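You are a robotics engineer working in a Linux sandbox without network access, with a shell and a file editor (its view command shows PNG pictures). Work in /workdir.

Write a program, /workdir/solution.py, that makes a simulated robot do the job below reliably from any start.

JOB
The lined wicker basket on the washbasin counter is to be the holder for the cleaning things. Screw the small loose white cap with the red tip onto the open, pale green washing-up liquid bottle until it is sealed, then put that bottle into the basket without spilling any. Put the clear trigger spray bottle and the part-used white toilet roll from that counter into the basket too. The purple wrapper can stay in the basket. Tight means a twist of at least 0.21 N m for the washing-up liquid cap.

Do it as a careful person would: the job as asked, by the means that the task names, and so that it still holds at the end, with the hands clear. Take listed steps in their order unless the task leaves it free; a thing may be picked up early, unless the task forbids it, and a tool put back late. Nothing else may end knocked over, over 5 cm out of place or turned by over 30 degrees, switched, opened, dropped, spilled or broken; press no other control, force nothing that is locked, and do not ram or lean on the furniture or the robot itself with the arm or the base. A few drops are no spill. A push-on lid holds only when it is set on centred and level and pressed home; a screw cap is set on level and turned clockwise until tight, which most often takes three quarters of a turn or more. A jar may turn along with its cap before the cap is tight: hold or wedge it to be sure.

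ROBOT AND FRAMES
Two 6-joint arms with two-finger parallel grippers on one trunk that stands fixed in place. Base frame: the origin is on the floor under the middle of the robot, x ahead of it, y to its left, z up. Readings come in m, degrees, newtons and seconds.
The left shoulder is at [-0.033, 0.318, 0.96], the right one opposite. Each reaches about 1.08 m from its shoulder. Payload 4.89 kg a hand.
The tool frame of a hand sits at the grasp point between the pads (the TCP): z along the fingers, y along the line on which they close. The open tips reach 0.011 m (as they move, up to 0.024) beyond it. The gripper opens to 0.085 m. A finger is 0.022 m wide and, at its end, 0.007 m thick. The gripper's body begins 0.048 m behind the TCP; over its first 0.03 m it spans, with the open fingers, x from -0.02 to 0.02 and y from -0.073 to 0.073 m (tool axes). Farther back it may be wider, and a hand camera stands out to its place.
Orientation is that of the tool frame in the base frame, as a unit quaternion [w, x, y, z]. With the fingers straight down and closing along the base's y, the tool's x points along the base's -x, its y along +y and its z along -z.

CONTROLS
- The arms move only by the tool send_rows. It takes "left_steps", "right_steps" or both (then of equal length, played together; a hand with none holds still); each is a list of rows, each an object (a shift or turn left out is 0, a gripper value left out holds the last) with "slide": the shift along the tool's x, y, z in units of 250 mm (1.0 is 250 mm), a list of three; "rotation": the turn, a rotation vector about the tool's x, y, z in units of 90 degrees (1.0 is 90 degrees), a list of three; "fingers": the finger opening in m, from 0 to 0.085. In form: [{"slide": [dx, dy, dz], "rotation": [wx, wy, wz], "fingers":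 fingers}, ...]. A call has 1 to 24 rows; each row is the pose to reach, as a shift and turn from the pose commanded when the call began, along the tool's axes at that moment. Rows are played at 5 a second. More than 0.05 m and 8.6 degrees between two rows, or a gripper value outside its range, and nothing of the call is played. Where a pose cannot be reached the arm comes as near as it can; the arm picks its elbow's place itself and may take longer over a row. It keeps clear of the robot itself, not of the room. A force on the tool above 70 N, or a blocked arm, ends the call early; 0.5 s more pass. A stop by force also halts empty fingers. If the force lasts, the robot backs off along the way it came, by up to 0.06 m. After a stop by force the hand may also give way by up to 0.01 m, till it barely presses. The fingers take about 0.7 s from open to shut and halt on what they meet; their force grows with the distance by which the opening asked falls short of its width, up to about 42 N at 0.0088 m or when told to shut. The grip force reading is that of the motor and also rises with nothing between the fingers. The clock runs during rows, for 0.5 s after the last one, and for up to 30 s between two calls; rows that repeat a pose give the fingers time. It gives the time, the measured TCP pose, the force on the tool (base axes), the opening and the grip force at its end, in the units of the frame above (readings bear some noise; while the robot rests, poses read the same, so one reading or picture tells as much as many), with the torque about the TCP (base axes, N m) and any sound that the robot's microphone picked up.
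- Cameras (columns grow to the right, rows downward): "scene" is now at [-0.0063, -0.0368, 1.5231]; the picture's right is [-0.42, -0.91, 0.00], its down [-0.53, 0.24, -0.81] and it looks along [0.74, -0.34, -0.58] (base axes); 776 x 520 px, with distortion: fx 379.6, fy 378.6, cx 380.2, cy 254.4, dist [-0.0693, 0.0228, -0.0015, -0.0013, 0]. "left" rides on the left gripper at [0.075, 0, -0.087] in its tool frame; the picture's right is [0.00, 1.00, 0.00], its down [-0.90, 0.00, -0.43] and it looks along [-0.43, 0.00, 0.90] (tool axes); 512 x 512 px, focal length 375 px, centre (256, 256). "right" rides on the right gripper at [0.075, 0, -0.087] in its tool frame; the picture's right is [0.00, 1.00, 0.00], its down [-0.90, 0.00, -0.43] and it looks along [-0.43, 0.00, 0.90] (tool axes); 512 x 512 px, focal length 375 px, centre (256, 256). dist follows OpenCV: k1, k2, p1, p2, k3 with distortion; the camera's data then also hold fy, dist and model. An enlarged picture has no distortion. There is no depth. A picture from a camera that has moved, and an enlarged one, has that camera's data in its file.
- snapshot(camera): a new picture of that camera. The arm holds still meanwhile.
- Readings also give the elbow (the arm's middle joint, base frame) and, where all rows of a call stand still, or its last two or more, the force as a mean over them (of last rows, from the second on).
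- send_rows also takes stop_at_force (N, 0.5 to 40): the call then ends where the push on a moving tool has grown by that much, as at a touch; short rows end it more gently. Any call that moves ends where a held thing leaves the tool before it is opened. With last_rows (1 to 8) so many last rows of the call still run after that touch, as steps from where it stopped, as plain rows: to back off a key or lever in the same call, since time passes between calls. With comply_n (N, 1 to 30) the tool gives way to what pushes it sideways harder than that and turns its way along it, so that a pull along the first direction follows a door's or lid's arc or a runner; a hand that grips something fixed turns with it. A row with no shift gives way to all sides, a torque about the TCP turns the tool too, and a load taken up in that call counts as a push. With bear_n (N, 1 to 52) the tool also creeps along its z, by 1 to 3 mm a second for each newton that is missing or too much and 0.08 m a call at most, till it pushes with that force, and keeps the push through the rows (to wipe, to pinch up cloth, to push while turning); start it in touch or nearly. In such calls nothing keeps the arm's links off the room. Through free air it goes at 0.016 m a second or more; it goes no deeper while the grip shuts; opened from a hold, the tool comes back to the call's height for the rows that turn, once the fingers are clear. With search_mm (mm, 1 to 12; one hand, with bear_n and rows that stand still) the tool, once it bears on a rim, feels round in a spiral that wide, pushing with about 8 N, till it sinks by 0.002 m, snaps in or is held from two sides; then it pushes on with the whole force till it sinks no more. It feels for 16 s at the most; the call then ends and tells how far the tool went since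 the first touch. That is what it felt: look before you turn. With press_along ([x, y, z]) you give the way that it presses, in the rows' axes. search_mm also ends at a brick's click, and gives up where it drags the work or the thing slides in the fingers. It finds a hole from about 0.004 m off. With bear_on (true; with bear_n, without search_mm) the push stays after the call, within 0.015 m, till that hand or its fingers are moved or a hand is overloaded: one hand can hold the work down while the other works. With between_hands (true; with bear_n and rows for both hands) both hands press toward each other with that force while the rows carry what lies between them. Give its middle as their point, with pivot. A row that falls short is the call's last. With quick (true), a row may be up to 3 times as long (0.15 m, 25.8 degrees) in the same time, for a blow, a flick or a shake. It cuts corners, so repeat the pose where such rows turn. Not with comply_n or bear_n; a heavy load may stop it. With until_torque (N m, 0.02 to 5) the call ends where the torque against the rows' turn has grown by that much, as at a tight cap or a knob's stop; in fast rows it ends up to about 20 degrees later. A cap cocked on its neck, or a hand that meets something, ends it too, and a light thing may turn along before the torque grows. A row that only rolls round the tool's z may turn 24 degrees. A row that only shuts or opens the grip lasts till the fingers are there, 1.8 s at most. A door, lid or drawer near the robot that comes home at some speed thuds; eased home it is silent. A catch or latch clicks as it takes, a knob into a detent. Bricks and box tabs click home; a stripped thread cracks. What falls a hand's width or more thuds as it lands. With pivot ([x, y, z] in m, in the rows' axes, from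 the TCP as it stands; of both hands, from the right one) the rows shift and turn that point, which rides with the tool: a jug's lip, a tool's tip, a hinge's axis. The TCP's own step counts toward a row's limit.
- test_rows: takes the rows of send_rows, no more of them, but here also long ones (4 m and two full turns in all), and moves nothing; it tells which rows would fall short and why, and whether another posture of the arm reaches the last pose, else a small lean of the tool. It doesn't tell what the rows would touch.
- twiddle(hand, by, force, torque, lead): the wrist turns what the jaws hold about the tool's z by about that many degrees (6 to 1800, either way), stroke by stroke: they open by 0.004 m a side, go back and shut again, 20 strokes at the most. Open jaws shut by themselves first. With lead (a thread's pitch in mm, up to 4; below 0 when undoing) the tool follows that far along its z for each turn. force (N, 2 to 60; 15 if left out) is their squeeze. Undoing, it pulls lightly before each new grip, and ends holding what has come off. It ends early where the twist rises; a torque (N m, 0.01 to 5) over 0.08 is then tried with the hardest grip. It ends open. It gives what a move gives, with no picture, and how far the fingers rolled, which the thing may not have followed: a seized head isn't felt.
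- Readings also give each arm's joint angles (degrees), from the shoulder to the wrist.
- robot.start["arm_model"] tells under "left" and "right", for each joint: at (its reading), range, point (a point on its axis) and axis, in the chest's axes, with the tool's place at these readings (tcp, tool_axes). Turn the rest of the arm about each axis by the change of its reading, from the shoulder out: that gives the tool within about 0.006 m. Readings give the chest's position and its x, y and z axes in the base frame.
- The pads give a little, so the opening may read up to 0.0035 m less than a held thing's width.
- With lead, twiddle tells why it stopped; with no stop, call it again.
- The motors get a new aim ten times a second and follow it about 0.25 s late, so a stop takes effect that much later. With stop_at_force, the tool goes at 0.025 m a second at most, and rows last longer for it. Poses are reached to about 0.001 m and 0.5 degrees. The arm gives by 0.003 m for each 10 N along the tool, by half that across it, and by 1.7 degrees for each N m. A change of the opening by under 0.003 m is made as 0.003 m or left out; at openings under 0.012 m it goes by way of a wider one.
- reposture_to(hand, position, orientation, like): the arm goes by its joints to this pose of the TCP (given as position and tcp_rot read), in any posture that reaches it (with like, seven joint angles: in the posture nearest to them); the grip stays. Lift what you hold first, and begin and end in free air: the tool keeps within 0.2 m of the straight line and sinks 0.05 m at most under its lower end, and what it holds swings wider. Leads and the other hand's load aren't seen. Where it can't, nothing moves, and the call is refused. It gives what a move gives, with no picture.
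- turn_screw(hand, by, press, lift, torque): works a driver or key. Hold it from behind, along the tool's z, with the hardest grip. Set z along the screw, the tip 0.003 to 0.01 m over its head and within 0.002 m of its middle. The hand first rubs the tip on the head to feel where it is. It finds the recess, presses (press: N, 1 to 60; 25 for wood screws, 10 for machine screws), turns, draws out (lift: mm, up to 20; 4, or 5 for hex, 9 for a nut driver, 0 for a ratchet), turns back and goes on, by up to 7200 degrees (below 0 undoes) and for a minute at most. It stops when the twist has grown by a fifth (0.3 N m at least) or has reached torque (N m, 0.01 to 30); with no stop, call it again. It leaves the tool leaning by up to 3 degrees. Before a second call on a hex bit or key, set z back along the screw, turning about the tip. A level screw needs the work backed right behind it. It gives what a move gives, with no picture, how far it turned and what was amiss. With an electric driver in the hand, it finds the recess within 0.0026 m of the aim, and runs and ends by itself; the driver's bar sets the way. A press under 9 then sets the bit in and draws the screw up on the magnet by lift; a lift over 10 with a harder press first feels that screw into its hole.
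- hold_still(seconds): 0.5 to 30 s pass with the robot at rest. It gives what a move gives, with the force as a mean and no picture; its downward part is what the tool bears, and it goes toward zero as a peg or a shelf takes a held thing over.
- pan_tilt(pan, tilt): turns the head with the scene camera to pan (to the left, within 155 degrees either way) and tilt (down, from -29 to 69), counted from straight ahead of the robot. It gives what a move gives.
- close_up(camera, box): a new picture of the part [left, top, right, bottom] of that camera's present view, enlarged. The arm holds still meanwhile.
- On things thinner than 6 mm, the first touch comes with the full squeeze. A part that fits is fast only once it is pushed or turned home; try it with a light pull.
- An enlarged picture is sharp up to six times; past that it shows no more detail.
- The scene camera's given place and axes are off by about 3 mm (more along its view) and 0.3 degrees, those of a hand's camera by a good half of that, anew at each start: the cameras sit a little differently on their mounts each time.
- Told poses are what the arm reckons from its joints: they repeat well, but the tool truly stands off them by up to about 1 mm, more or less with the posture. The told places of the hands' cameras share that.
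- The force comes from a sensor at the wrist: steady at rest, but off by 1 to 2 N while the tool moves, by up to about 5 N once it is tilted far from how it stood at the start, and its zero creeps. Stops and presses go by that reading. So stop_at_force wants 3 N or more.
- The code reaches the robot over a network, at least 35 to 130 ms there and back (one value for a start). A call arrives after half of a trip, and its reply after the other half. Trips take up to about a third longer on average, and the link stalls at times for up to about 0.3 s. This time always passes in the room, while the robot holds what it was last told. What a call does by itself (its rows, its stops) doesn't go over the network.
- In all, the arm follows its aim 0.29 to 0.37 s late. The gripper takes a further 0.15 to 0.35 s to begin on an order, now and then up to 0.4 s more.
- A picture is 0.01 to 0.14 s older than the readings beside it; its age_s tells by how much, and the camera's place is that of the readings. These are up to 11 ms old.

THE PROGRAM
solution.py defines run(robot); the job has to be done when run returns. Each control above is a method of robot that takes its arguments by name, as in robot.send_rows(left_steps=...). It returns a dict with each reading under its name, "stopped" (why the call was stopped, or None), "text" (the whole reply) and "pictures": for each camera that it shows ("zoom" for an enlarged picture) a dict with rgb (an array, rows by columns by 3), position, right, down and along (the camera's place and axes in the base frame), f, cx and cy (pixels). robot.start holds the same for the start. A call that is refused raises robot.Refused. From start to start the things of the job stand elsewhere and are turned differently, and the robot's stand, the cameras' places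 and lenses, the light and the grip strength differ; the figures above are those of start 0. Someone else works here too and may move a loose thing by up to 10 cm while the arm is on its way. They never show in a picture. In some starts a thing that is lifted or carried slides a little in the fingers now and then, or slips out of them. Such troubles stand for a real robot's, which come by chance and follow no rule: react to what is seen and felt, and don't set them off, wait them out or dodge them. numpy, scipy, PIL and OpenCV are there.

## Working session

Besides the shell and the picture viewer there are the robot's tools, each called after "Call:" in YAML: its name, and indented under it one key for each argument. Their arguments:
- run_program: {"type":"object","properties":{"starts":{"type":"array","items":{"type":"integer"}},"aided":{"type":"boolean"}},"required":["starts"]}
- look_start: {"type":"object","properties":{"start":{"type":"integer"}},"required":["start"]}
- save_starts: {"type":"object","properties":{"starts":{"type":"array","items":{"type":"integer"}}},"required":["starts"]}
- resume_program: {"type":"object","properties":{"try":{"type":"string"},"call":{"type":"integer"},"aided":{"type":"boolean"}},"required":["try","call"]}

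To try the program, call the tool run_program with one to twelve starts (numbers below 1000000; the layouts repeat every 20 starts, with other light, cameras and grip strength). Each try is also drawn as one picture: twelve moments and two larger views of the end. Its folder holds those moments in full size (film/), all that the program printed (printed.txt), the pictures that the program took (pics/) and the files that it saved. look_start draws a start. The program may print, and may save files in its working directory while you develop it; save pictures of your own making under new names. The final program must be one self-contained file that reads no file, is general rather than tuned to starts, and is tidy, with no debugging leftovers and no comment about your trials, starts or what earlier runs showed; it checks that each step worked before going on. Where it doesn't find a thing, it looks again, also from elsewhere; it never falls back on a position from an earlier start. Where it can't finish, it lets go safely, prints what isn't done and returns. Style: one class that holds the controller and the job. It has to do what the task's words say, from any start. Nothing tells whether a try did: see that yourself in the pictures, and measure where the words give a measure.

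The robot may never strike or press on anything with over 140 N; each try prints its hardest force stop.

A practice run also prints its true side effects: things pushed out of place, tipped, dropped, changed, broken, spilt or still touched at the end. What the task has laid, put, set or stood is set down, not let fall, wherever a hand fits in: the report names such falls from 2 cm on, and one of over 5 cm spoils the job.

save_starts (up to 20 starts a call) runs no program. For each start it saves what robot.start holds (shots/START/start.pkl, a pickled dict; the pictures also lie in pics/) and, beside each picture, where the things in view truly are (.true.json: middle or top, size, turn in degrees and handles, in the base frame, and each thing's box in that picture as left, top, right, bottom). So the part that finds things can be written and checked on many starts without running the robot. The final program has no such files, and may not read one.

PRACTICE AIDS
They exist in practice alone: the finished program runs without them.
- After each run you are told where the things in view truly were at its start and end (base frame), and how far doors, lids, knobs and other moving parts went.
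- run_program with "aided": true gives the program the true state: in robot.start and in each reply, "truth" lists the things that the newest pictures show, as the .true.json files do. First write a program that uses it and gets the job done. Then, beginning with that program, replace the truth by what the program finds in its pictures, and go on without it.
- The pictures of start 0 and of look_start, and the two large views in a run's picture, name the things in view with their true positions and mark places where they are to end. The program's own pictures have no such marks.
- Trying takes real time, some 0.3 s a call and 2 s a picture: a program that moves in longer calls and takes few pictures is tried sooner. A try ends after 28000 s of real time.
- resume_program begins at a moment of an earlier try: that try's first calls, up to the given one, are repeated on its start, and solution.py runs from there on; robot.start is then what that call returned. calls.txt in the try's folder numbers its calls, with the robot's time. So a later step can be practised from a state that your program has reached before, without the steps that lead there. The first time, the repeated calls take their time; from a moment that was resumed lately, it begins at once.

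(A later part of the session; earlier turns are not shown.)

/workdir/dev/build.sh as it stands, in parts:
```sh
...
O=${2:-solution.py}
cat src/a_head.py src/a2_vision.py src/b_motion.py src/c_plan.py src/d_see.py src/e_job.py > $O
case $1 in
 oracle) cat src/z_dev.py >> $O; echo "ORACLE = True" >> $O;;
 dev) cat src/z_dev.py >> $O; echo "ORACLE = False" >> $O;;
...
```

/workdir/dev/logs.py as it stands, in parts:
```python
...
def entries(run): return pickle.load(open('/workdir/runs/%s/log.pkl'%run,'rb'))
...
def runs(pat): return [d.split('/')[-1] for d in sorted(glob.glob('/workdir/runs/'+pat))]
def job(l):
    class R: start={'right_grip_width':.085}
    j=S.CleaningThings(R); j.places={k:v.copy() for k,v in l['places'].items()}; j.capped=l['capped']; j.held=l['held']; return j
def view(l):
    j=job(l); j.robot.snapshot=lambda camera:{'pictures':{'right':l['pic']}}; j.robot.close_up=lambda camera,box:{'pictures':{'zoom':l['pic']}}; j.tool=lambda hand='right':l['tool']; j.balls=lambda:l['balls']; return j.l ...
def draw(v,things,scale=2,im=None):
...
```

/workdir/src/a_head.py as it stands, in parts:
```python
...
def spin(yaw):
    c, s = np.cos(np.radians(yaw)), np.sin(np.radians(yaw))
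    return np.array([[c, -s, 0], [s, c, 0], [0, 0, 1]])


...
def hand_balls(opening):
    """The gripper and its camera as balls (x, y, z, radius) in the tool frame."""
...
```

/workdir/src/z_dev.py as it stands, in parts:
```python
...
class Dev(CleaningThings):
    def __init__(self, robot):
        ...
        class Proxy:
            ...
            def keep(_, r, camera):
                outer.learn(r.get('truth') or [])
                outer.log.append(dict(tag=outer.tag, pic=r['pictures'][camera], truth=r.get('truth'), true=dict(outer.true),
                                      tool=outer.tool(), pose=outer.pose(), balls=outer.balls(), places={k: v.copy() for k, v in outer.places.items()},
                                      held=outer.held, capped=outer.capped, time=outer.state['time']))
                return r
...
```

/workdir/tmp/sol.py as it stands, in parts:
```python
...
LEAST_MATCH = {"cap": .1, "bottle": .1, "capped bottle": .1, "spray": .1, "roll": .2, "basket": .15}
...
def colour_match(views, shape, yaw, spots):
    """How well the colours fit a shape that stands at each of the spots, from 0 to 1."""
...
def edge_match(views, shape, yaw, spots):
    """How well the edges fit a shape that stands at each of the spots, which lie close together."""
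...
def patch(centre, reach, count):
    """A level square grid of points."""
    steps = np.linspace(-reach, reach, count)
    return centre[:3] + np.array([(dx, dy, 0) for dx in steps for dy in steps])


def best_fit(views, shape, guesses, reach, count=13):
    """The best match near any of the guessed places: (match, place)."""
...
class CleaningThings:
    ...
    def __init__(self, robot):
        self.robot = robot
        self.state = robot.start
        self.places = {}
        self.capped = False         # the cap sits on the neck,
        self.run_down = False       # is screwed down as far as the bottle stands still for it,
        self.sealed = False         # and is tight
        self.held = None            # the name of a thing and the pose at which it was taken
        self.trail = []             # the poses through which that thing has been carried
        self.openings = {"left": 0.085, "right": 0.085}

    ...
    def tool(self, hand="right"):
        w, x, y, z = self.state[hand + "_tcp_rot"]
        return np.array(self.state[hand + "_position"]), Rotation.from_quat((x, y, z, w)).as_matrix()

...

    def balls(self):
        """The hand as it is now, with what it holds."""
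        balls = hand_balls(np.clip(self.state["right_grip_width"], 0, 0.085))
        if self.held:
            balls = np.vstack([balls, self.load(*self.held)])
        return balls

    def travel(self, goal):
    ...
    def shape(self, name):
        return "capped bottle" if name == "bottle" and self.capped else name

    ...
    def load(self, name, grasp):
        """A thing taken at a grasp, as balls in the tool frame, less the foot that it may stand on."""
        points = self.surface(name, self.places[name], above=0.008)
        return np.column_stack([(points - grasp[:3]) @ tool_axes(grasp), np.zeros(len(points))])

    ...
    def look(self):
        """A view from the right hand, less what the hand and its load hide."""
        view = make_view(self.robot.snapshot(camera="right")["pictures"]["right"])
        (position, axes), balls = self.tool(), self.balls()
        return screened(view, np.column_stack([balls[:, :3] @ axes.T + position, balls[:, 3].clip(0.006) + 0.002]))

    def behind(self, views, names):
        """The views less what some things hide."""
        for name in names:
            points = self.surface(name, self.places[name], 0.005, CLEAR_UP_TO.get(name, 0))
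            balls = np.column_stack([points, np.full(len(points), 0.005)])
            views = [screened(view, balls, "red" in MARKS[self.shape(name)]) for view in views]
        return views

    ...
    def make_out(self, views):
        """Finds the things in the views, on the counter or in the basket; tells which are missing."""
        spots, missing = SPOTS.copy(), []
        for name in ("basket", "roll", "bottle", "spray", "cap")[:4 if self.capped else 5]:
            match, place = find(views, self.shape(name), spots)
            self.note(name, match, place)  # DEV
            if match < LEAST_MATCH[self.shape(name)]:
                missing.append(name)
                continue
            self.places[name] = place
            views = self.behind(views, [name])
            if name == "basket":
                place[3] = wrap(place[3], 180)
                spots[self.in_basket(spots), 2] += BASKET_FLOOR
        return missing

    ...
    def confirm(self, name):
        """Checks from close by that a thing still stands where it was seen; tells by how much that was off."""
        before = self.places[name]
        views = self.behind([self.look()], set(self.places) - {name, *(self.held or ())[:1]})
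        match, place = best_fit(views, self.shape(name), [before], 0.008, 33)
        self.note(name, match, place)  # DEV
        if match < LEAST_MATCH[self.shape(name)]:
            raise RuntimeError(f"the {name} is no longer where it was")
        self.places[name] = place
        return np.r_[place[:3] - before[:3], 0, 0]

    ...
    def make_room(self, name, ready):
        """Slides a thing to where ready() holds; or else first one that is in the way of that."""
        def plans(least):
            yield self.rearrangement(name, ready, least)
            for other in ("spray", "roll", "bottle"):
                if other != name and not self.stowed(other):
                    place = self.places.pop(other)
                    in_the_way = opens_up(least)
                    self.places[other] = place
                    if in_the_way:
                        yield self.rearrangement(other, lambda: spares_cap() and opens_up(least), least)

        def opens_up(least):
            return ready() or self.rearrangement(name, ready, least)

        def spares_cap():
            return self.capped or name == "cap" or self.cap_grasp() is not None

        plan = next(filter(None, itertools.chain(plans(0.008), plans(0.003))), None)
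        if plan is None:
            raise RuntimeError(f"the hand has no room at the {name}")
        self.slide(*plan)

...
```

View /workdir/tmp/h.png

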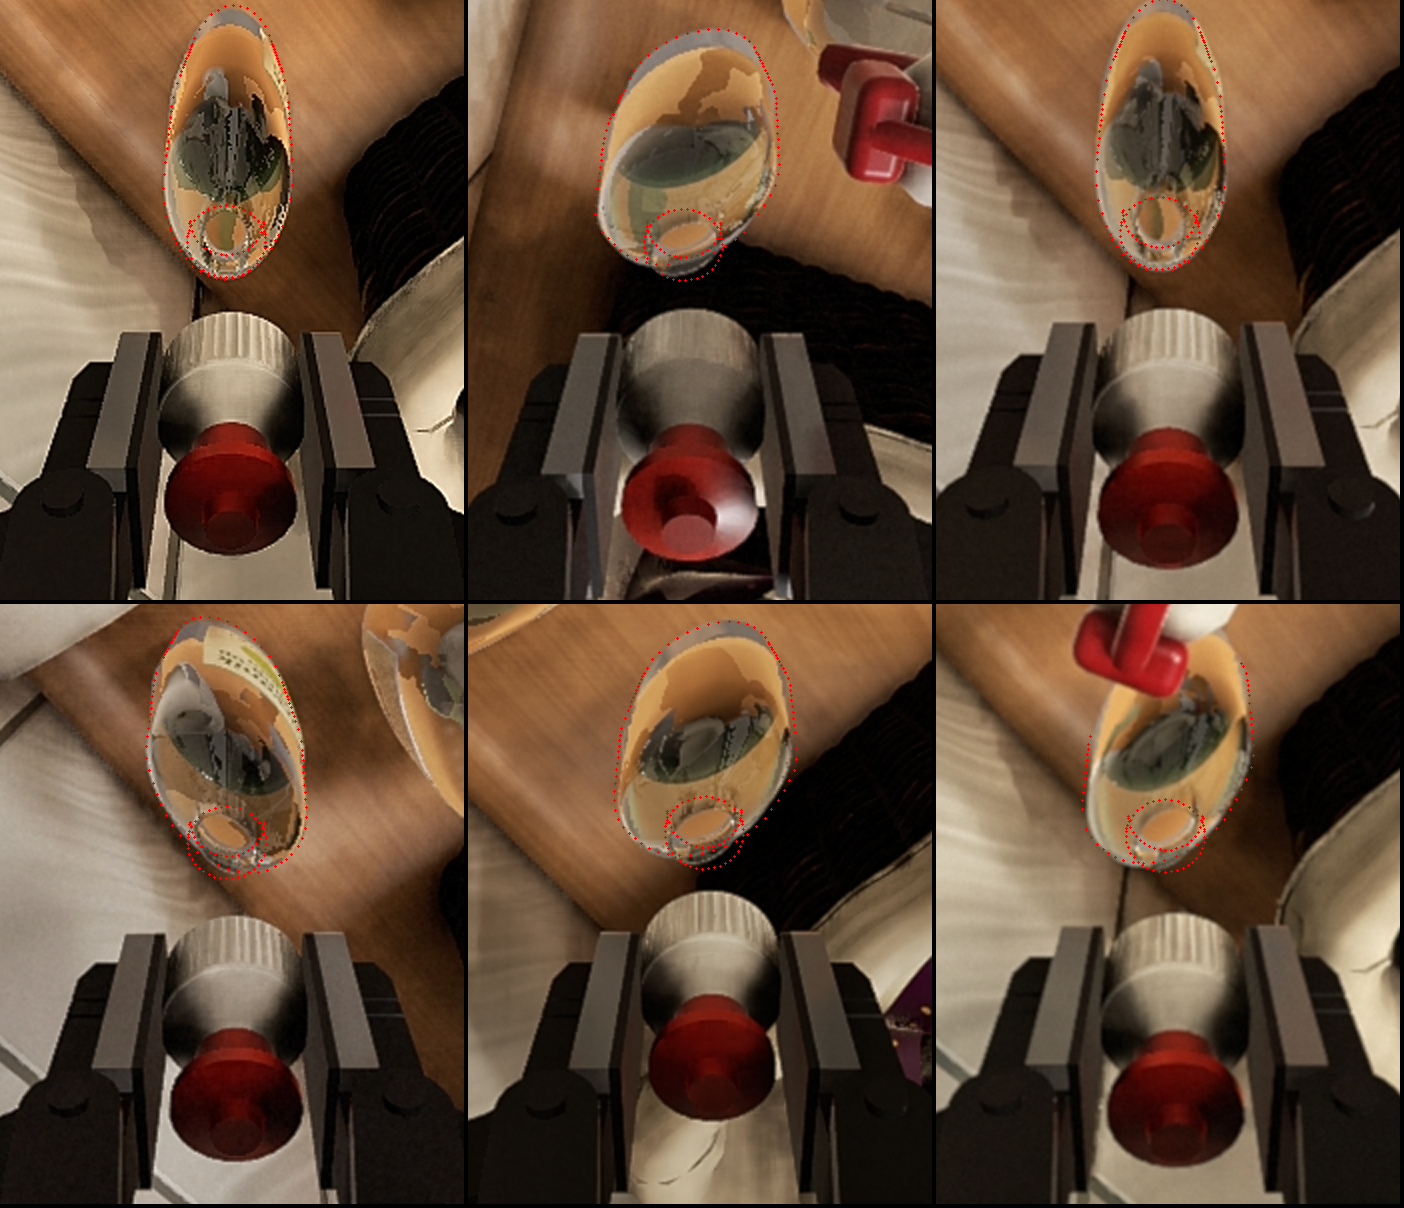

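```bash
cd /workdir; cat > tmp/h.py <<'E'
import sys,re; sys.path.insert(0,'dev')
from logs import *
import collections
np.set_printoptions(precision=2,suppress=True,linewidth=200)
res=collections.defaultdict(lambda:[[],[],[],[]])
for r in runs('02[0-3]*'):
    try: L=entries(r)
    except Exception: continue
    txt=open(glob.glob('runs/%s/full.txt'%r)[0] if glob.glob('runs/%s/full.txt'%r) else 'runs/%s/printed.txt'%r).read()
    taps=re.findall(r'taps (\d+) \[([^\]]*)\] \[([^\]]*)\]',txt)
    for l in L:
        if not l['tag'].startswith('confirm'): continue
        name=l['tag'][8:]; l=dict(l); l['balls']=S.hand_balls(.025) if l['held'] else l['balls']
        if 'pose' not in l: l['pose']=None
        j=job(l); v0=view(l); v=j.behind([v0],set(j.places)-{name,*(l['held'] or ())[:1]}); p=l['places'][name]; sh=j.shape(name)
        if name in l['true'] and np.linalg.norm((l['true'][name]-p)[:2])>.008: continue
        def sc(p):
            sp=S.patch(p,.008,17); e=S.edge_match(v,sh,p[3],sp); c=S.colour_match(v,sh,p[3],sp); m=e*(.3+c); return e[m.argmax()],m.max()
        e,m=sc(p); res[sh][0].append(e); res[sh][2].append(m)
        for d in (.025,.05,.08):
            for a in range(0,360,90):
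                e,m=sc(p+np.r_[S.spin(a+45)[:2,0]*d,0,0]); res[sh][1].append(e); res[sh][3].append(m)
        if l['held'] and taps:
            pos=l['tool'][0]; h=l['held'][1][2]-S.COUNTER
            m,c=S.best_fit([v0],'cap',[np.r_[pos[:2],pos[2]-h,0]],.005,21); q=S.best_fit(v,'bottle',[p],.008,33)[1]
            seat=np.array(taps[0][2].split(),float)[:2] 
            print(r,'taps',taps[0][0],'m%.2f'%m,'capoff',1000*(c[:2]-pos[:2]),'seat-bottlefit',1000*(seat-q[:2]),'resid',1000*(seat-q[:2]+c[:2]-pos[:2]))
for k,(a,b,c,d) in res.items():
    print(k,len(a),'edge true',np.percentile(a,[0,10,50]),'moved',np.percentile(b,[50,90,100]),'| match true',np.percentile(c,[0,10,50]),'moved',np.percentile(d,[50,90,100]))
E
python tmp/h.py
```

```text
022_start200 taps 3 m0.27 capoff [0.5 0. ] seat-bottlefit [ 0.3 -0.8] resid [ 0.8 -0.8]
022_start205 taps 18 m0.19 capoff [1.5 1.5] seat-bottlefit [-3.1  0.4] resid [-1.6  1.9]
023_start300 taps 3 m0.34 capoff [0.5 1.5] seat-bottlefit [-0.4 -1.1] resid [0.1 0.4]
023_start301 taps 3 m0.25 capoff [0. 1.] seat-bottlefit [-0.5 -1.6] resid [-0.5 -0.6]
023_start307 taps 17 m0.24 capoff [-5. -4.] seat-bottlefit [3.1 2.1] resid [-1.9 -1.9]
023_start309 taps 6 m0.29 capoff [-1.   1.5] seat-bottlefit [ 0.8 -0.9] resid [-0.2  0.6]
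cap 12 edge true [0.28 0.3  0.38] moved [0.11 0.16 0.31] | match true [0.25 0.26 0.41] moved [0.03 0.06 0.11]
bottle 16 edge true [0.25 0.32 0.37] moved [0.12 0.21 0.42] | match true [0.11 0.13 0.23] moved [0.04 0.1  0.26]
capped bottle 15 edge true [0.29 0.36 0.39] moved [0.13 0.19 0.28] | match true [0.17 0.37 0.48] moved [0.04 0.07 0.21]
basket 11 edge true [0.11 0.15 0.27] moved [0.09 0.18 0.32] | match true [0.03 0.04 0.18] moved [0.06 0.13 0.28]
spray 23 edge true [0.25 0.27 0.34] moved [0.13 0.18 0.22] | match true [0.19 0.24 0.28] moved [0.04 0.07 0.16]
roll 33 edge true [0.47 0.5  0.56] moved [0.14 0.22 0.31] | match true [0.6  0.63 0.73] moved [0.07 0.16 0.29]
```

```bash
cd /workdir; python - <<'E'
def sub(f,a,b):
    s=open(f).read(); assert s.count(a)==1,(f,a,s.count(a)); open(f,'w').write(s.replace(a,b))
sub('src/d_see.py','''        (position, axes), balls = self.tool(), self.balls()
''','''        (position, axes), balls = self.tool(), hand_balls(self.opening())
''')
sub('src/d_see.py','less what the hand and its load hide','less what the hand hides')
sub('src/b_motion.py','''    def balls(self):
        """The hand as it is now, with what it holds."""
        balls = hand_balls(np.clip(self.state["right_grip_width"], 0, 0.085))
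        if self.held:
            balls = np.vstack([balls, self.load(*self.held)])
        return balls
''','''    def opening(self):
        return np.clip(self.state["right_grip_width"], 0, 0.085)

    def balls(self):
        """The hand as it is now, with what it holds."""
        return np.vstack([hand_balls(self.opening())] + ([self.load(*self.held)] if self.held else []))
''')
sub('src/d_see.py','''        """Checks from close by that a thing still stands where it was seen; tells by how much that was off."""
''','''        """Checks from close by that a thing still stands where it was seen; tells by how much that was off.
        A poor close view yields to two surveys that agree."""
''')
sub('src/d_see.py','''        if match < LEAST_MATCH[self.shape(name)]:
            raise RuntimeError(f"the {name} is no longer where it was")
        self.places[name] = place
        return np.r_[place[:3] - before[:3], 0, 0]
''','''        if match > LEAST_MATCH[self.shape(name)]:
            self.places[name] = place
        elif not any(np.linalg.norm(before[:3] - doubted) < 0.005 for doubted in self.doubted):
            self.doubted.append(before[:3].copy())
            raise RuntimeError(f"the {name} is no longer where it was")
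        return np.r_[self.places[name][:3] - before[:3], 0, 0]
''')
sub('src/b_motion.py','''        self.places = {}
''','''        self.places = {}
        self.doubted = []           # places at which a close view did not show the thing
''')
sub('src/e_job.py','''                    in_the_way = opens_up(least)
''','''                    in_the_way = opens_up(least + 0.002)
''')
sub('src/e_job.py','spares_cap() and opens_up(least), least)','spares_cap() and opens_up(least + 0.002), least)')
sub('src/e_job.py','plans(0.008), plans(0.003)','plans(0.006), plans(0.0025)')
s=open('dev/logs.py').read()
s=s.replace("j.balls=lambda:l['balls']; ","j.opening=lambda:l.get('opening',.085 if l['tag'].startswith('survey') else .04); ")
open('dev/logs.py','w').write(s)
sub('src/z_dev.py',"balls=outer.balls(), ","opening=outer.opening(), ")
E
dev/build.sh dev tmp/sol.py; dev/build.sh dev; OMP_NUM_THREADS=1 python dev/fake.py 1 2 9
```

```text
1 46s OK spray h75 l0 r25>h75 r25 at [ 0.75 -0.39] | bottle h20 l20 r9>h20 r10 at [ 0.825 -0.45 ] | cap h100 l0 r18 | arc 50..-40 | capped b h-10 l30 r10 m33>h78 r19 | spray h75 l40 r19>h0 r25 | roll h30 l10 r15>h1 r6 
2 29s OK spray h14 l0 r25>h14 r25 at [ 0.735 -0.45 ] | bottle h-30 l20 r10>h-30 r14 at [ 0.825 -0.375] | cap h-40 l0 r15 | arc 50..-20 | capped b h-30 l30 r17 m34>h80 r25 | spray h14 l40 r25>h11 r25 | roll h10 l10 r20>h10 r6 
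9 11s OK spray h14 l0 r25>h14 r25 at [ 0.75 -0.45] | bottle h-30 l20 r9>h-30 r15 at [ 0.825 -0.375] | cap h-40 l0 r8 | arc 50..0 | capped b h-60 l40 r18 m58>h93 r6 | spray h14 l30 r25>h0 r25 | roll h20 l10 r21>h1 r6 
```

Call:
run_program:
  starts: [321,322,323,324,325,326,328,330,331,334,337,339]
  aided: true

```text
start 321: the program ran to its end; ended at 639 s after 366 calls; force stops 1, the hardest at 73 N; side effects: none; picture: runs/026_start321/film.png
truly, at the start (base frame, m): washing-up liquid bottle middle [0.87, -0.422, 0.944], turned -88.0 degrees; lined wicker basket middle [0.707, -0.226, 0.948], turned -180.0 degrees; glass cleaner spray middle [0.775, -0.445, 0.978], turned -105.0 degrees; part-used toilet roll middle [0.665, -0.4, 0.896], turned 137.0 degrees; heater cord middle [0.304, -0.848, 1.34]; dark teal towel middle [0.494, 0.342, 1.288], its own corners [[0.611, 0.316, 0.894], [0.387, 0.371, 0.885], [0.361, 0.341, 1.284], [0.593, 0.293, 1.274]], 7% lying open
truly, at the end (base frame, m): washing-up liquid bottle middle [0.622, -0.481, 0.944], turned -43.0 degrees; lined wicker basket middle [0.707, -0.226, 0.948], turned -180.0 degrees; glass cleaner spray middle [0.722, -0.401, 0.978], turned -156.0 degrees; part-used toilet roll middle [0.645, -0.384, 0.897], turned 145.0 degrees; red spray trigger middle [0.758, -0.384, 1.068], turned to -0.0 degrees (shut 0.0, open 22.0); washing-up liquid cap middle [0.622, -0.481, 1.05], turned 174.0 degrees; purple toilet roll pack middle [0.707, -0.228, 0.928]; dark teal towel middle [0.494, 0.342, 1.288], its own corners [[0.611, 0.316, 0.894], [0.387, 0.371, 0.885], [0.361, 0.341, 1.284], [0.593, 0.293, 1.274]], 7% lying open
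truly, parts that move: red spray trigger turns from 0 (shut) to 22 (open) degrees: -0 at the start, -0 to -0 on the way, -0 at the end; blue tap lever turns from 0 (shut) to 90 (open) degrees: 0 at the start, 0 to 0 on the way, 0 at the end; hot tap knob turns from 0 (shut) to 90 (open) degrees: 0 at the start, 0 to 0 on the way, 0 at the end; hand soap pump slides from 0 (shut) to 12 (open) mm: -0 at the start, -0 to -0 on the way, -0 at the end
Trouble: the cap did not go onto the neck
Trouble at 361.9 [ 0.826 -0.444  1.094 50.16  -0.45 ]
Trouble: the hand was held up on its way (stopped in row 11 (right hand): the force on the tool passed its limit at 73 N (the readings are from after the stop); the commanded pose is now the measured one)
Trouble at 368.1 [ 0.621 -0.482  1.044 99.654  0.282]
Trouble: the cap cannot be seen
Trouble at 404.1 [  0.606  -0.251   1.243 -30.134  19.248]
Trouble: the cap cannot be seen
Trouble at 443.1 [  0.606  -0.25    1.243 -29.906  19.476]
Trouble: the cap cannot be seen
Trouble at 482.4 [  0.607  -0.251   1.244 -29.745  19.076]
Trouble: the cap cannot be seen
Trouble at 521.8 [  0.605  -0.25    1.243 -29.93   19.573]
Trouble: the cap cannot be seen
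Trouble at 561.1 [  0.606  -0.25    1.244 -29.725  19.721]
Trouble: the cap cannot be seen
Trouble at 600.2 [  0.606  -0.25    1.243 -30.206  19.184]
Trouble: the cap cannot be seen
Trouble at 639.1 [  0.606  -0.251   1.243 -29.941  19.354]
Not done: the cap is not screwed tight; the bottle is not in the basket; the spray is not in the basket; the roll is not in the basket

start 322: the program ran to its end; ended at 499 s after 253 calls; force stops 0; side effects: none; picture: runs/026_start322/film.png
truly, at the start (base frame, m): washing-up liquid bottle middle [0.867, -0.455, 0.944], turned 71.0 degrees; lined wicker basket middle [0.737, -0.201, 0.948], turned -169.0 degrees; glass cleaner spray middle [0.758, -0.443, 0.978], turned -166.0 degrees; part-used toilet roll middle [0.63, -0.374, 0.896], turned -81.0 degrees; dark teal towel middle [0.494, 0.343, 1.288], its own corners [[0.611, 0.316, 0.894], [0.387, 0.372, 0.885], [0.362, 0.341, 1.283], [0.593, 0.292, 1.274]], 7% lying open; heater cord middle [0.304, -0.848, 1.34]; red spray trigger middle [0.796, -0.433, 1.068], turned to -0.0 degrees (shut 0.0, open 22.0); washing-up liquid cap middle [0.62, -0.48, 0.867], turned -180.0 degrees
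truly, at the end (base frame, m): washing-up liquid bottle middle [0.776, -0.153, 0.956], turned 179.0 degrees; lined wicker basket middle [0.737, -0.201, 0.948], turned -169.0 degrees; glass cleaner spray middle [0.792, -0.228, 0.99], turned -169.0 degrees; part-used toilet roll middle [0.692, -0.215, 0.91], turned -79.0 degrees; hot tap knob middle [0.826, -0.733, 1.096], turned to 0.0 degrees (shut 0.0, open 90.0); red spray trigger middle [0.831, -0.221, 1.08], turned to -0.0 degrees (shut 0.0, open 22.0); dark teal towel middle [0.494, 0.343, 1.288], its own corners [[0.611, 0.316, 0.894], [0.387, 0.372, 0.885], [0.362, 0.341, 1.283], [0.593, 0.292, 1.274]], 7% lying open; washing-up liquid cap middle [0.777, -0.151, 1.059], turned 33.0 degrees
truly, parts that move: red spray trigger turns from 0 (shut) to 22 (open) degrees: -0 at the start, -0 to -0 on the way, -0 at the end; blue tap lever turns from 0 (shut) to 90 (open) degrees: 0 at the start, 0 to 0 on the way, 0 at the end; hot tap knob turns from 0 (shut) to 90 (open) degrees: 0 at the start, 0 to 0 on the way, 0 at the end; hand soap pump slides from 0 (shut) to 12 (open) mm: -0 at the start, -0 to -0 on the way, -0 at the end
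  taps 23 [-0.003   0.0014 -0.0103] [ 0.8212 -0.3759  1.0574 49.5425 -0.096 ]
Done.

start 323: the program ran to its end; ended at 341 s after 157 calls; force stops 0; side effects: none; picture: runs/026_start323/film.png
truly, at the start (base frame, m): washing-up liquid bottle middle [0.816, -0.377, 0.944], turned -130.0 degrees; lined wicker basket middle [0.76, -0.189, 0.948], turned -5.0 degrees; glass cleaner spray middle [0.752, -0.473, 0.978], turned -8.0 degrees; part-used toilet roll middle [0.653, -0.366, 0.896], turned 124.0 degrees; dark teal towel middle [0.494, 0.342, 1.288], its own corners [[0.611, 0.316, 0.894], [0.387, 0.371, 0.885], [0.362, 0.341, 1.284], [0.593, 0.292, 1.274]], 7% lying open
truly, at the end (base frame, m): washing-up liquid bottle middle [0.81, -0.152, 0.955], turned -18.0 degrees; lined wicker basket middle [0.76, -0.189, 0.948], turned -5.0 degrees; glass cleaner spray middle [0.789, -0.222, 0.99], turned 4.0 degrees; part-used toilet roll middle [0.71, -0.182, 0.911], turned 124.0 degrees; hot tap knob middle [0.826, -0.733, 1.096], turned to 0.0 degrees (shut 0.0, open 90.0); red spray trigger middle [0.75, -0.225, 1.08], turned to -0.0 degrees (shut 0.0, open 22.0); dark teal towel middle [0.494, 0.342, 1.288], its own corners [[0.611, 0.316, 0.894], [0.387, 0.371, 0.885], [0.362, 0.341, 1.284], [0.593, 0.292, 1.274]], 7% lying open; hand soap pump middle [0.803, -0.828, 1.039], slid to -0.0 (shut 0.0, open 0.012); washing-up liquid cap middle [0.81, -0.152, 1.058], turned 88.0 degrees
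truly, parts that move: red spray trigger turns from 0 (shut) to 22 (open) degrees: -0 at the start, -0 to -0 on the way, -0 at the end; blue tap lever turns from 0 (shut) to 90 (open) degrees: 0 at the start, 0 to 0 on the way, 0 at the end; hot tap knob turns from 0 (shut) to 90 (open) degrees: 0 at the start, 0 to 0 on the way, 0 at the end; hand soap pump slides from 0 (shut) to 12 (open) mm: -0 at the start, -0 to -0 on the way, -0 at the end
  taps 1 [-0.0003 -0.0001 -0.0102] [ 0.8155 -0.3763  1.0566 50.3109  0.0424]
Done.

start 324: the program ran to its end; ended at 415 s after 240 calls; force stops 0; side effects: none; picture: runs/026_start324/film.png
truly, at the start (base frame, m): washing-up liquid bottle middle [0.792, -0.35, 0.944], turned 15.0 degrees; lined wicker basket middle [0.664, -0.183, 0.948], turned -180.0 degrees; glass cleaner spray middle [0.758, -0.443, 0.978], turned -166.0 degrees; part-used toilet roll middle [0.648, -0.411, 0.896], turned -180.0 degrees; dark teal towel middle [0.494, 0.343, 1.288], its own corners [[0.611, 0.316, 0.894], [0.387, 0.372, 0.885], [0.362, 0.341, 1.284], [0.593, 0.292, 1.274]], 7% lying open; heater cord middle [0.304, -0.848, 1.34]
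truly, at the end (base frame, m): washing-up liquid bottle middle [0.707, -0.15, 0.956], turned 10.0 degrees; lined wicker basket middle [0.679, -0.191, 0.948], turned -179.0 degrees; glass cleaner spray middle [0.728, -0.226, 0.99], turned -179.0 degrees; part-used toilet roll middle [0.634, -0.198, 0.91], turned -175.0 degrees; hot tap knob middle [0.826, -0.733, 1.096], turned to 0.0 degrees (shut 0.0, open 90.0); red spray trigger middle [0.767, -0.227, 1.08], turned to -0.0 degrees (shut 0.0, open 22.0); dark teal towel middle [0.494, 0.343, 1.288], its own corners [[0.611, 0.316, 0.894], [0.387, 0.372, 0.885], [0.362, 0.341, 1.284], [0.593, 0.292, 1.274]], 7% lying open; washing-up liquid cap middle [0.708, -0.148, 1.059], turned -64.0 degrees; hand soap bottle middle [0.808, -0.835, 0.963], turned -149.0 degrees
truly, parts that move: red spray trigger turns from 0 (shut) to 22 (open) degrees: -0 at the start, -0 to -0 on the way, -0 at the end; blue tap lever turns from 0 (shut) to 90 (open) degrees: 0 at the start, 0 to 0 on the way, 0 at the end; hot tap knob turns from 0 (shut) to 90 (open) degrees: 0 at the start, 0 to 0 on the way, 0 at the end; hand soap pump slides from 0 (shut) to 12 (open) mm: -0 at the start, -0 to -0 on the way, -0 at the end
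  taps 1 [ 0.0001 -0.0001 -0.0041] [ 0.7919 -0.3525  1.0625 50.0546 -0.0485]
Done.

start 325: the program ran to its end; ended at 343 s after 163 calls; force stops 0; side effects: none; picture: runs/026_start325/film.png
truly, at the start (base frame, m): washing-up liquid bottle middle [0.817, -0.377, 0.944], turned -130.0 degrees; lined wicker basket middle [0.707, -0.226, 0.948], turned -180.0 degrees; glass cleaner spray middle [0.758, -0.443, 0.978], turned -166.0 degrees; part-used toilet roll middle [0.626, -0.375, 0.896], turned 96.0 degrees; dark teal towel middle [0.494, 0.343, 1.288], its own corners [[0.61, 0.317, 0.894], [0.386, 0.372, 0.886], [0.362, 0.341, 1.284], [0.593, 0.292, 1.274]], 7% lying open
truly, at the end (base frame, m): washing-up liquid bottle middle [0.754, -0.183, 0.956], turned -9.0 degrees; lined wicker basket middle [0.707, -0.226, 0.948], turned 180.0 degrees; glass cleaner spray middle [0.758, -0.263, 0.99], turned 180.0 degrees; part-used toilet roll middle [0.657, -0.228, 0.91], turned 45.0 degrees; red spray trigger middle [0.798, -0.263, 1.079], turned to -0.0 degrees (shut 0.0, open 22.0); hot tap knob middle [0.826, -0.733, 1.096], turned to 0.0 degrees (shut 0.0, open 90.0); washing-up liquid cap middle [0.755, -0.18, 1.059], turned -174.0 degrees; dark teal towel middle [0.494, 0.343, 1.288], its own corners [[0.61, 0.317, 0.894], [0.386, 0.372, 0.886], [0.362, 0.341, 1.284], [0.593, 0.292, 1.274]], 7% lying open; purple toilet roll pack middle [0.711, -0.238, 0.866]
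truly, parts that move: red spray trigger turns from 0 (shut) to 22 (open) degrees: -0 at the start, -0 to -0 on the way, -0 at the end; blue tap lever turns from 0 (shut) to 90 (open) degrees: 0 at the start, 0 to 0 on the way, 0 at the end; hot tap knob turns from 0 (shut) to 90 (open) degrees: 0 at the start, 0 to 0 on the way, 0 at the end
  taps 1 [ 0.0003  0.0008 -0.0099] [  0.8177  -0.3759   1.0572 109.9502   0.0658]
Done.

start 326: the program ran to its end; ended at 457 s after 218 calls; force stops 0; side effects: none; picture: runs/026_start326/film.png
truly, at the start (base frame, m): washing-up liquid bottle middle [0.862, -0.453, 0.944], turned 92.0 degrees; lined wicker basket middle [0.722, -0.206, 0.948], turned -13.0 degrees; glass cleaner spray middle [0.758, -0.443, 0.978], turned -166.0 degrees; part-used toilet roll middle [0.624, -0.398, 0.896], turned 116.0 degrees; heater cord middle [0.304, -0.848, 1.34]; dark teal towel middle [0.494, 0.342, 1.288], its own corners [[0.611, 0.316, 0.894], [0.387, 0.372, 0.885], [0.362, 0.341, 1.284], [0.593, 0.292, 1.274]], 7% lying open
truly, at the end (base frame, m): washing-up liquid bottle middle [0.774, -0.18, 0.955], turned 180.0 degrees; lined wicker basket middle [0.722, -0.206, 0.948], turned -13.0 degrees; glass cleaner spray middle [0.759, -0.251, 0.99], turned 167.0 degrees; part-used toilet roll middle [0.669, -0.191, 0.91], turned -81.0 degrees; red spray trigger middle [0.797, -0.262, 1.08], turned to -0.0 degrees (shut 0.0, open 22.0); hot tap knob middle [0.826, -0.733, 1.096], turned to 0.0 degrees (shut 0.0, open 90.0); dark teal towel middle [0.494, 0.342, 1.288], its own corners [[0.611, 0.316, 0.894], [0.387, 0.372, 0.885], [0.362, 0.341, 1.284], [0.593, 0.292, 1.274]], 7% lying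 open; washing-up liquid cap middle [0.774, -0.18, 1.058], turned -2.0 degrees; hand soap pump middle [0.803, -0.828, 1.039], slid to -0.0 (shut 0.0, open 0.012); purple toilet roll pack middle [0.739, -0.197, 0.882]
truly, parts that move: red spray trigger turns from 0 (shut) to 22 (open) degrees: -0 at the start, -0 to -0 on the way, -0 at the end; blue tap lever turns from 0 (shut) to 90 (open) degrees: 0 at the start, 0 to 0 on the way, 0 at the end; hot tap knob turns from 0 (shut) to 90 (open) degrees: 0 at the start, 0 to 0 on the way, 0 at the end; hand soap pump slides from 0 (shut) to 12 (open) mm: -0 at the start, -0 to -0 on the way, -0 at the end
  taps 3 [-0.0004 -0.0009 -0.0101] [ 0.8236 -0.3762  1.0562 39.7704 -0.1468]
Done.

start 328: the program ran to its end; ended at 568 s after 274 calls; force stops 0; side effects: none; picture: runs/026_start328/film.png
truly, at the start (base frame, m): washing-up liquid bottle middle [0.816, -0.377, 0.944], turned -130.0 degrees; lined wicker basket middle [0.774, -0.185, 0.948], turned 3.0 degrees; glass cleaner spray middle [0.758, -0.443, 0.978], turned -166.0 degrees; part-used toilet roll middle [0.612, -0.383, 0.896], turned 115.0 degrees; dark teal towel middle [0.494, 0.342, 1.288], its own corners [[0.611, 0.316, 0.894], [0.387, 0.372, 0.885], [0.362, 0.341, 1.284], [0.593, 0.292, 1.274]], 7% lying open
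truly, at the end (base frame, m): washing-up liquid bottle middle [0.818, -0.147, 0.955], turned -7.0 degrees; lined wicker basket middle [0.774, -0.185, 0.948], turned 3.0 degrees; glass cleaner spray middle [0.825, -0.22, 0.99], turned -177.0 degrees; part-used toilet roll middle [0.725, -0.191, 0.911], turned 111.0 degrees; hot tap knob middle [0.826, -0.733, 1.096], turned to 0.0 degrees (shut 0.0, open 90.0); red spray trigger middle [0.865, -0.219, 1.08], turned to -0.0 degrees (shut 0.0, open 22.0); dark teal towel middle [0.494, 0.342, 1.288], its own corners [[0.611, 0.316, 0.894], [0.387, 0.372, 0.885], [0.362, 0.341, 1.284], [0.593, 0.292, 1.274]], 7% lying open; hand soap pump middle [0.803, -0.828, 1.039], slid to -0.0 (shut 0.0, open 0.012); washing-up liquid cap middle [0.818, -0.147, 1.058], turned -172.0 degrees
truly, parts that move: red spray trigger turns from 0 (shut) to 22 (open) degrees: -0 at the start, -0 to -0 on the way, -0 at the end; blue tap lever turns from 0 (shut) to 90 (open) degrees: 0 at the start, 0 to 0 on the way, 0 at the end; hot tap knob turns from 0 (shut) to 90 (open) degrees: 0 at the start, 0 to 0 on the way, 0 at the end; hand soap pump slides from 0 (shut) to 12 (open) mm: -0 at the start, -0 to -0 on the way, -0 at the end
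  taps 8 [-0.0006 -0.0019 -0.0102] [  0.8167  -0.3771   1.0573 110.523   -0.1883]
Trouble: the hand has no room at the roll
Trouble at 378.3 [ 0.68  -0.499  1.211 55.091 29.972]
Trouble: the hand has no room at the roll
Trouble at 401.8 [ 0.68  -0.5    1.21  54.564 30.239]
Trouble: the hand has no room at the roll
Trouble at 425.8 [ 0.679 -0.501  1.21  54.718 30.184]
Trouble: the hand has no room at the roll
Trouble at 450.1 [ 0.68  -0.5    1.21  55.068 29.749]
Trouble: the hand has no room at the roll
Trouble at 473.9 [ 0.68  -0.5    1.21  55.006 30.135]
Trouble: the hand has no room at the roll
Trouble at 497.6 [ 0.68  -0.5    1.21  55.072 30.139]
Trouble: the hand has no room at the roll
Trouble at 521.4 [ 0.68  -0.5    1.21  55.008 29.963]
Trouble: the hand has no room at the roll
Trouble at 544.9 [ 0.68  -0.5    1.21  54.89  29.858]
Trouble: the hand has no room at the roll
Trouble at 567.7 [ 0.68  -0.5    1.21  54.995 30.061]
Not done: the roll is not in the basket

start 330: the program ran to its end; ended at 363 s after 160 calls; force stops 0; side effects: none; picture: runs/026_start330/film.png
truly, at the start (base frame, m): washing-up liquid bottle middle [0.817, -0.377, 0.944], turned -130.0 degrees; lined wicker basket middle [0.707, -0.226, 0.948], turned -180.0 degrees; glass cleaner spray middle [0.758, -0.443, 0.978], turned -166.0 degrees; part-used toilet roll middle [0.616, -0.381, 0.896], turned -32.0 degrees; dark teal towel middle [0.494, 0.343, 1.288], its own corners [[0.611, 0.316, 0.894], [0.387, 0.372, 0.885], [0.362, 0.341, 1.284], [0.593, 0.292, 1.274]], 7% lying open
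truly, at the end (base frame, m): washing-up liquid bottle middle [0.758, -0.183, 0.956], turned -1.0 degrees; lined wicker basket middle [0.707, -0.226, 0.948], turned 180.0 degrees; glass cleaner spray middle [0.76, -0.259, 0.99], turned -180.0 degrees; part-used toilet roll middle [0.655, -0.228, 0.911], turned -77.0 degrees; hot tap knob middle [0.826, -0.733, 1.096], turned to 0.0 degrees (shut 0.0, open 90.0); red spray trigger middle [0.8, -0.258, 1.079], turned to -0.0 degrees (shut 0.0, open 22.0); washing-up liquid cap middle [0.759, -0.181, 1.059], turned -158.0 degrees; dark teal towel middle [0.494, 0.343, 1.288], its own corners [[0.611, 0.316, 0.894], [0.387, 0.372, 0.885], [0.362, 0.341, 1.284], [0.593, 0.292, 1.274]], 7% lying open; purple toilet roll pack middle [0.711, -0.237, 0.866]; hand soap bottle middle [0.808, -0.835, 0.963], turned -149.0 degrees
truly, parts that move: red spray trigger turns from 0 (shut) to 22 (open) degrees: -0 at the start, -0 to -0 on the way, -0 at the end; blue tap lever turns from 0 (shut) to 90 (open) degrees: 0 at the start, 0 to 0 on the way, 0 at the end; hot tap knob turns from 0 (shut) to 90 (open) degrees: 0 at the start, 0 to 0 on the way, 0 at the end
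  taps 1 [ 0.0008 -0.     -0.0096] [  0.8148  -0.3755   1.0571 109.6969  -0.0659]
Done.

start 331: the program ran to its end; ended at 386 s after 181 calls; force stops 0; side effects: none; picture: runs/026_start331/film.png
truly, at the start (base frame, m): washing-up liquid bottle middle [0.839, -0.349, 0.944], turned -89.0 degrees; lined wicker basket middle [0.729, -0.202, 0.948], turned -179.0 degrees; glass cleaner spray middle [0.818, -0.473, 0.978], turned -163.0 degrees; part-used toilet roll middle [0.697, -0.465, 0.896], turned 68.0 degrees; heater cord middle [0.304, -0.848, 1.34]; dark teal towel middle [0.494, 0.342, 1.288], its own corners [[0.611, 0.316, 0.894], [0.387, 0.371, 0.885], [0.362, 0.341, 1.284], [0.593, 0.292, 1.274]], 7% lying open
truly, at the end (base frame, m): washing-up liquid bottle middle [0.781, -0.158, 0.956], turned 1.0 degrees; lined wicker basket middle [0.729, -0.202, 0.948], turned -179.0 degrees; glass cleaner spray middle [0.78, -0.237, 0.99], turned -178.0 degrees; part-used toilet roll middle [0.683, -0.21, 0.91], turned 94.0 degrees; hot tap knob middle [0.826, -0.733, 1.096], turned to 0.0 degrees (shut 0.0, open 90.0); red spray trigger middle [0.819, -0.237, 1.08], turned to -0.0 degrees (shut 0.0, open 22.0); dark teal towel middle [0.494, 0.342, 1.288], its own corners [[0.611, 0.316, 0.894], [0.387, 0.371, 0.885], [0.362, 0.341, 1.284], [0.593, 0.292, 1.274]], 7% lying open; washing-up liquid cap middle [0.782, -0.155, 1.059], turned 88.0 degrees; hand soap bottle middle [0.808, -0.836, 0.963], turned -149.0 degrees
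truly, parts that move: red spray trigger turns from 0 (shut) to 22 (open) degrees: -0 at the start, -0 to -0 on the way, -0 at the end; blue tap lever turns from 0 (shut) to 90 (open) degrees: 0 at the start, 0 to 0 on the way, 0 at the end; hot tap knob turns from 0 (shut) to 90 (open) degrees: 0 at the start, 0 to 0 on the way, 0 at the end; hand soap pump slides from 0 (shut) to 12 (open) mm: -0 at the start, -0 to -0 on the way, -0 at the end
  taps 2 [-0.0004  0.0001 -0.0098] [ 0.8306 -0.3461  1.0562 50.0545 -0.1038]
Done.

start 334: the program ran to its end; ended at 342 s after 183 calls; force stops 0; side effects: none; picture: runs/026_start334/film.png
truly, at the start (base frame, m): washing-up liquid bottle middle [0.864, -0.325, 0.944], turned -85.0 degrees; lined wicker basket middle [0.707, -0.226, 0.948], turned 180.0 degrees; glass cleaner spray middle [0.734, -0.402, 0.978], turned -65.0 degrees; part-used toilet roll middle [0.615, -0.385, 0.896], turned -116.0 degrees; dark teal towel middle [0.494, 0.342, 1.288], its own corners [[0.612, 0.316, 0.894], [0.388, 0.371, 0.885], [0.362, 0.341, 1.284], [0.593, 0.292, 1.274]], 7% lying open
truly, at the end (base frame, m): washing-up liquid bottle middle [0.859, -0.327, 0.944], turned -46.0 degrees; lined wicker basket middle [0.707, -0.226, 0.948], turned 180.0 degrees; glass cleaner spray middle [0.734, -0.402, 0.978], turned -65.0 degrees; part-used toilet roll middle [0.615, -0.385, 0.896], turned -116.0 degrees; red spray trigger middle [0.718, -0.366, 1.068], turned to -0.0 degrees (shut 0.0, open 22.0); purple toilet roll pack middle [0.707, -0.229, 0.928]; washing-up liquid cap middle [0.62, -0.48, 0.867], turned 180.0 degrees; dark teal towel middle [0.494, 0.342, 1.288], its own corners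 [[0.612, 0.316, 0.894], [0.388, 0.371, 0.885], [0.362, 0.341, 1.284], [0.593, 0.292, 1.274]], 7% lying open; blue tap lever middle [0.849, -0.704, 1.248], turned to 0.0 degrees (shut 0.0, open 90.0)
truly, parts that move: red spray trigger turns from 0 (shut) to 22 (open) degrees: -0 at the start, -0 to -0 on the way, -0 at the end; hot tap knob turns from 0 (shut) to 90 (open) degrees: 0 at the start, 0 to 0 on the way, 0 at the end; hand soap pump slides from 0 (shut) to 12 (open) mm: -0 at the start, -0 to -0 on the way, -0 at the end; blue tap lever turns from 0 (shut) to 90 (open) degrees: 0 at the start, 0 to 0 on the way, 0 at the end
Trouble: the hand was held up on its way (stopped in row 2 (right hand): the held thing left the tool; the commanded pose is now the measured one)
Trouble at 38.1 [  0.857  -0.322   1.059 -29.658  20.14 ]
Trouble: the fingers missed the bottle
Trouble at 79.2 [  0.842  -0.312   1.1   -29.792  19.59 ]
Trouble: the fingers missed the bottle
Trouble at 116.8 [  0.84   -0.313   1.102 -29.967  19.839]
Trouble: the fingers missed the bottle
Trouble at 154.1 [  0.841  -0.313   1.101 -29.907  20.218]
Trouble: the fingers missed the bottle
Trouble at 191.4 [  0.836  -0.314   1.101 -29.777  19.917]
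Trouble: the fingers missed the bottle
Trouble at 229.0 [  0.835  -0.312   1.101 -30.019  20.035]
Trouble: the fingers missed the bottle
Trouble at 266.3 [  0.841  -0.311   1.101 -29.677  20.169]
Trouble: the fingers missed the bottle
Trouble at 303.6 [  0.842  -0.312   1.101 -30.     20.006]
Trouble: the fingers missed the bottle
Trouble at 341.5 [  0.835  -0.31    1.101 -30.077  20.123]
Not done: the cap is not screwed tight; the bottle is not in the basket; the spray is not in the basket; the roll is not in the basket

start 337: the program ran to its end; ended at 342 s after 158 calls; force stops 0; side effects: none; picture: runs/026_start337/film.png
truly, at the start (base frame, m): washing-up liquid bottle middle [0.816, -0.377, 0.944], turned -130.0 degrees; lined wicker basket middle [0.711, -0.2, 0.948], turned -89.0 degrees; glass cleaner spray middle [0.758, -0.443, 0.978], turned -166.0 degrees; part-used toilet roll middle [0.623, -0.399, 0.896], turned -17.0 degrees; heater cord middle [0.304, -0.848, 1.34]; dark teal towel middle [0.494, 0.342, 1.288], its own corners [[0.611, 0.316, 0.894], [0.386, 0.372, 0.886], [0.362, 0.341, 1.283], [0.593, 0.292, 1.274]], 7% lying open
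truly, at the end (base frame, m): washing-up liquid bottle middle [0.75, -0.245, 0.955], turned -89.0 degrees; lined wicker basket middle [0.711, -0.2, 0.948], turned -89.0 degrees; glass cleaner spray middle [0.674, -0.232, 0.99], turned -81.0 degrees; part-used toilet roll middle [0.705, -0.147, 0.909], turned 57.0 degrees; hot tap knob middle [0.826, -0.733, 1.096], turned to 0.0 degrees (shut 0.0, open 90.0); washing-up liquid cap middle [0.749, -0.245, 1.058], turned 123.0 degrees; red spray trigger middle [0.667, -0.192, 1.079], turned to -0.0 degrees (shut 0.0, open 22.0); dark teal towel middle [0.494, 0.342, 1.288], its own corners [[0.611, 0.316, 0.894], [0.386, 0.372, 0.886], [0.362, 0.341, 1.283], [0.593, 0.292, 1.274]], 7% lying open; hand soap pump middle [0.803, -0.828, 1.039], slid to -0.0 (shut 0.0, open 0.012); purple toilet roll pack middle [0.724, -0.215, 0.881]; hand soap bottle middle [0.808, -0.836, 0.963], turned -149.0 degrees
truly, parts that move: red spray trigger turns from 0 (shut) to 22 (open) degrees: -0 at the start, -0 to -0 on the way, -0 at the end; blue tap lever turns from 0 (shut) to 90 (open) degrees: 0 at the start, 0 to 0 on the way, 0 at the end; hot tap knob turns from 0 (shut) to 90 (open) degrees: 0 at the start, 0 to 0 on the way, 0 at the end; hand soap pump slides from 0 (shut) to 12 (open) mm: -0 at the start, -0 to -0 on the way, -0 at the end
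  taps 1 [-0.0008  0.0007 -0.0103] [  0.8167  -0.3773   1.0562 110.2035   0.1311]
Done.

start 339: the program ran to its end; ended at 394 s after 185 calls; force stops 0; side effects: none; picture: runs/026_start339/film.png
truly, at the start (base frame, m): washing-up liquid bottle middle [0.863, -0.377, 0.944], turned 55.0 degrees; lined wicker basket middle [0.707, -0.226, 0.948], turned -180.0 degrees; glass cleaner spray middle [0.757, -0.477, 0.978], turned 172.0 degrees; part-used toilet roll middle [0.615, -0.406, 0.896], turned 39.0 degrees; dark teal towel middle [0.494, 0.343, 1.288], its own corners [[0.611, 0.316, 0.894], [0.387, 0.372, 0.885], [0.361, 0.341, 1.284], [0.593, 0.292, 1.274]], 7% lying open; heater cord middle [0.304, -0.848, 1.34]
truly, at the end (base frame, m): washing-up liquid bottle middle [0.76, -0.182, 0.956], turned 12.0 degrees; lined wicker basket middle [0.707, -0.226, 0.948], turned 180.0 degrees; glass cleaner spray middle [0.764, -0.261, 0.99], turned -179.0 degrees; part-used toilet roll middle [0.657, -0.231, 0.91], turned 16.0 degrees; hot tap knob middle [0.826, -0.733, 1.096], turned to 0.0 degrees (shut 0.0, open 90.0); red spray trigger middle [0.804, -0.26, 1.079], turned to -0.0 degrees (shut 0.0, open 22.0); dark teal towel middle [0.494, 0.343, 1.288], its own corners [[0.611, 0.316, 0.894], [0.387, 0.372, 0.885], [0.361, 0.341, 1.284], [0.593, 0.292, 1.274]], 7% lying open; washing-up liquid cap middle [0.761, -0.179, 1.059], turned -23.0 degrees; purple toilet roll pack middle [0.712, -0.236, 0.867]
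truly, parts that move: red spray trigger turns from 0 (shut) to 22 (open) degrees: -0 at the start, -0 to -0 on the way, -0 at the end; blue tap lever turns from 0 (shut) to 90 (open) degrees: 0 at the start, 0 to 0 on the way, 0 at the end; hot tap knob turns from 0 (shut) to 90 (open) degrees: 0 at the start, 0 to 0 on the way, 0 at the end
  taps 4 [ 0.001   0.0013 -0.0101] [ 0.827  -0.3753  1.0568 50.158   0.3113]
Done.
```

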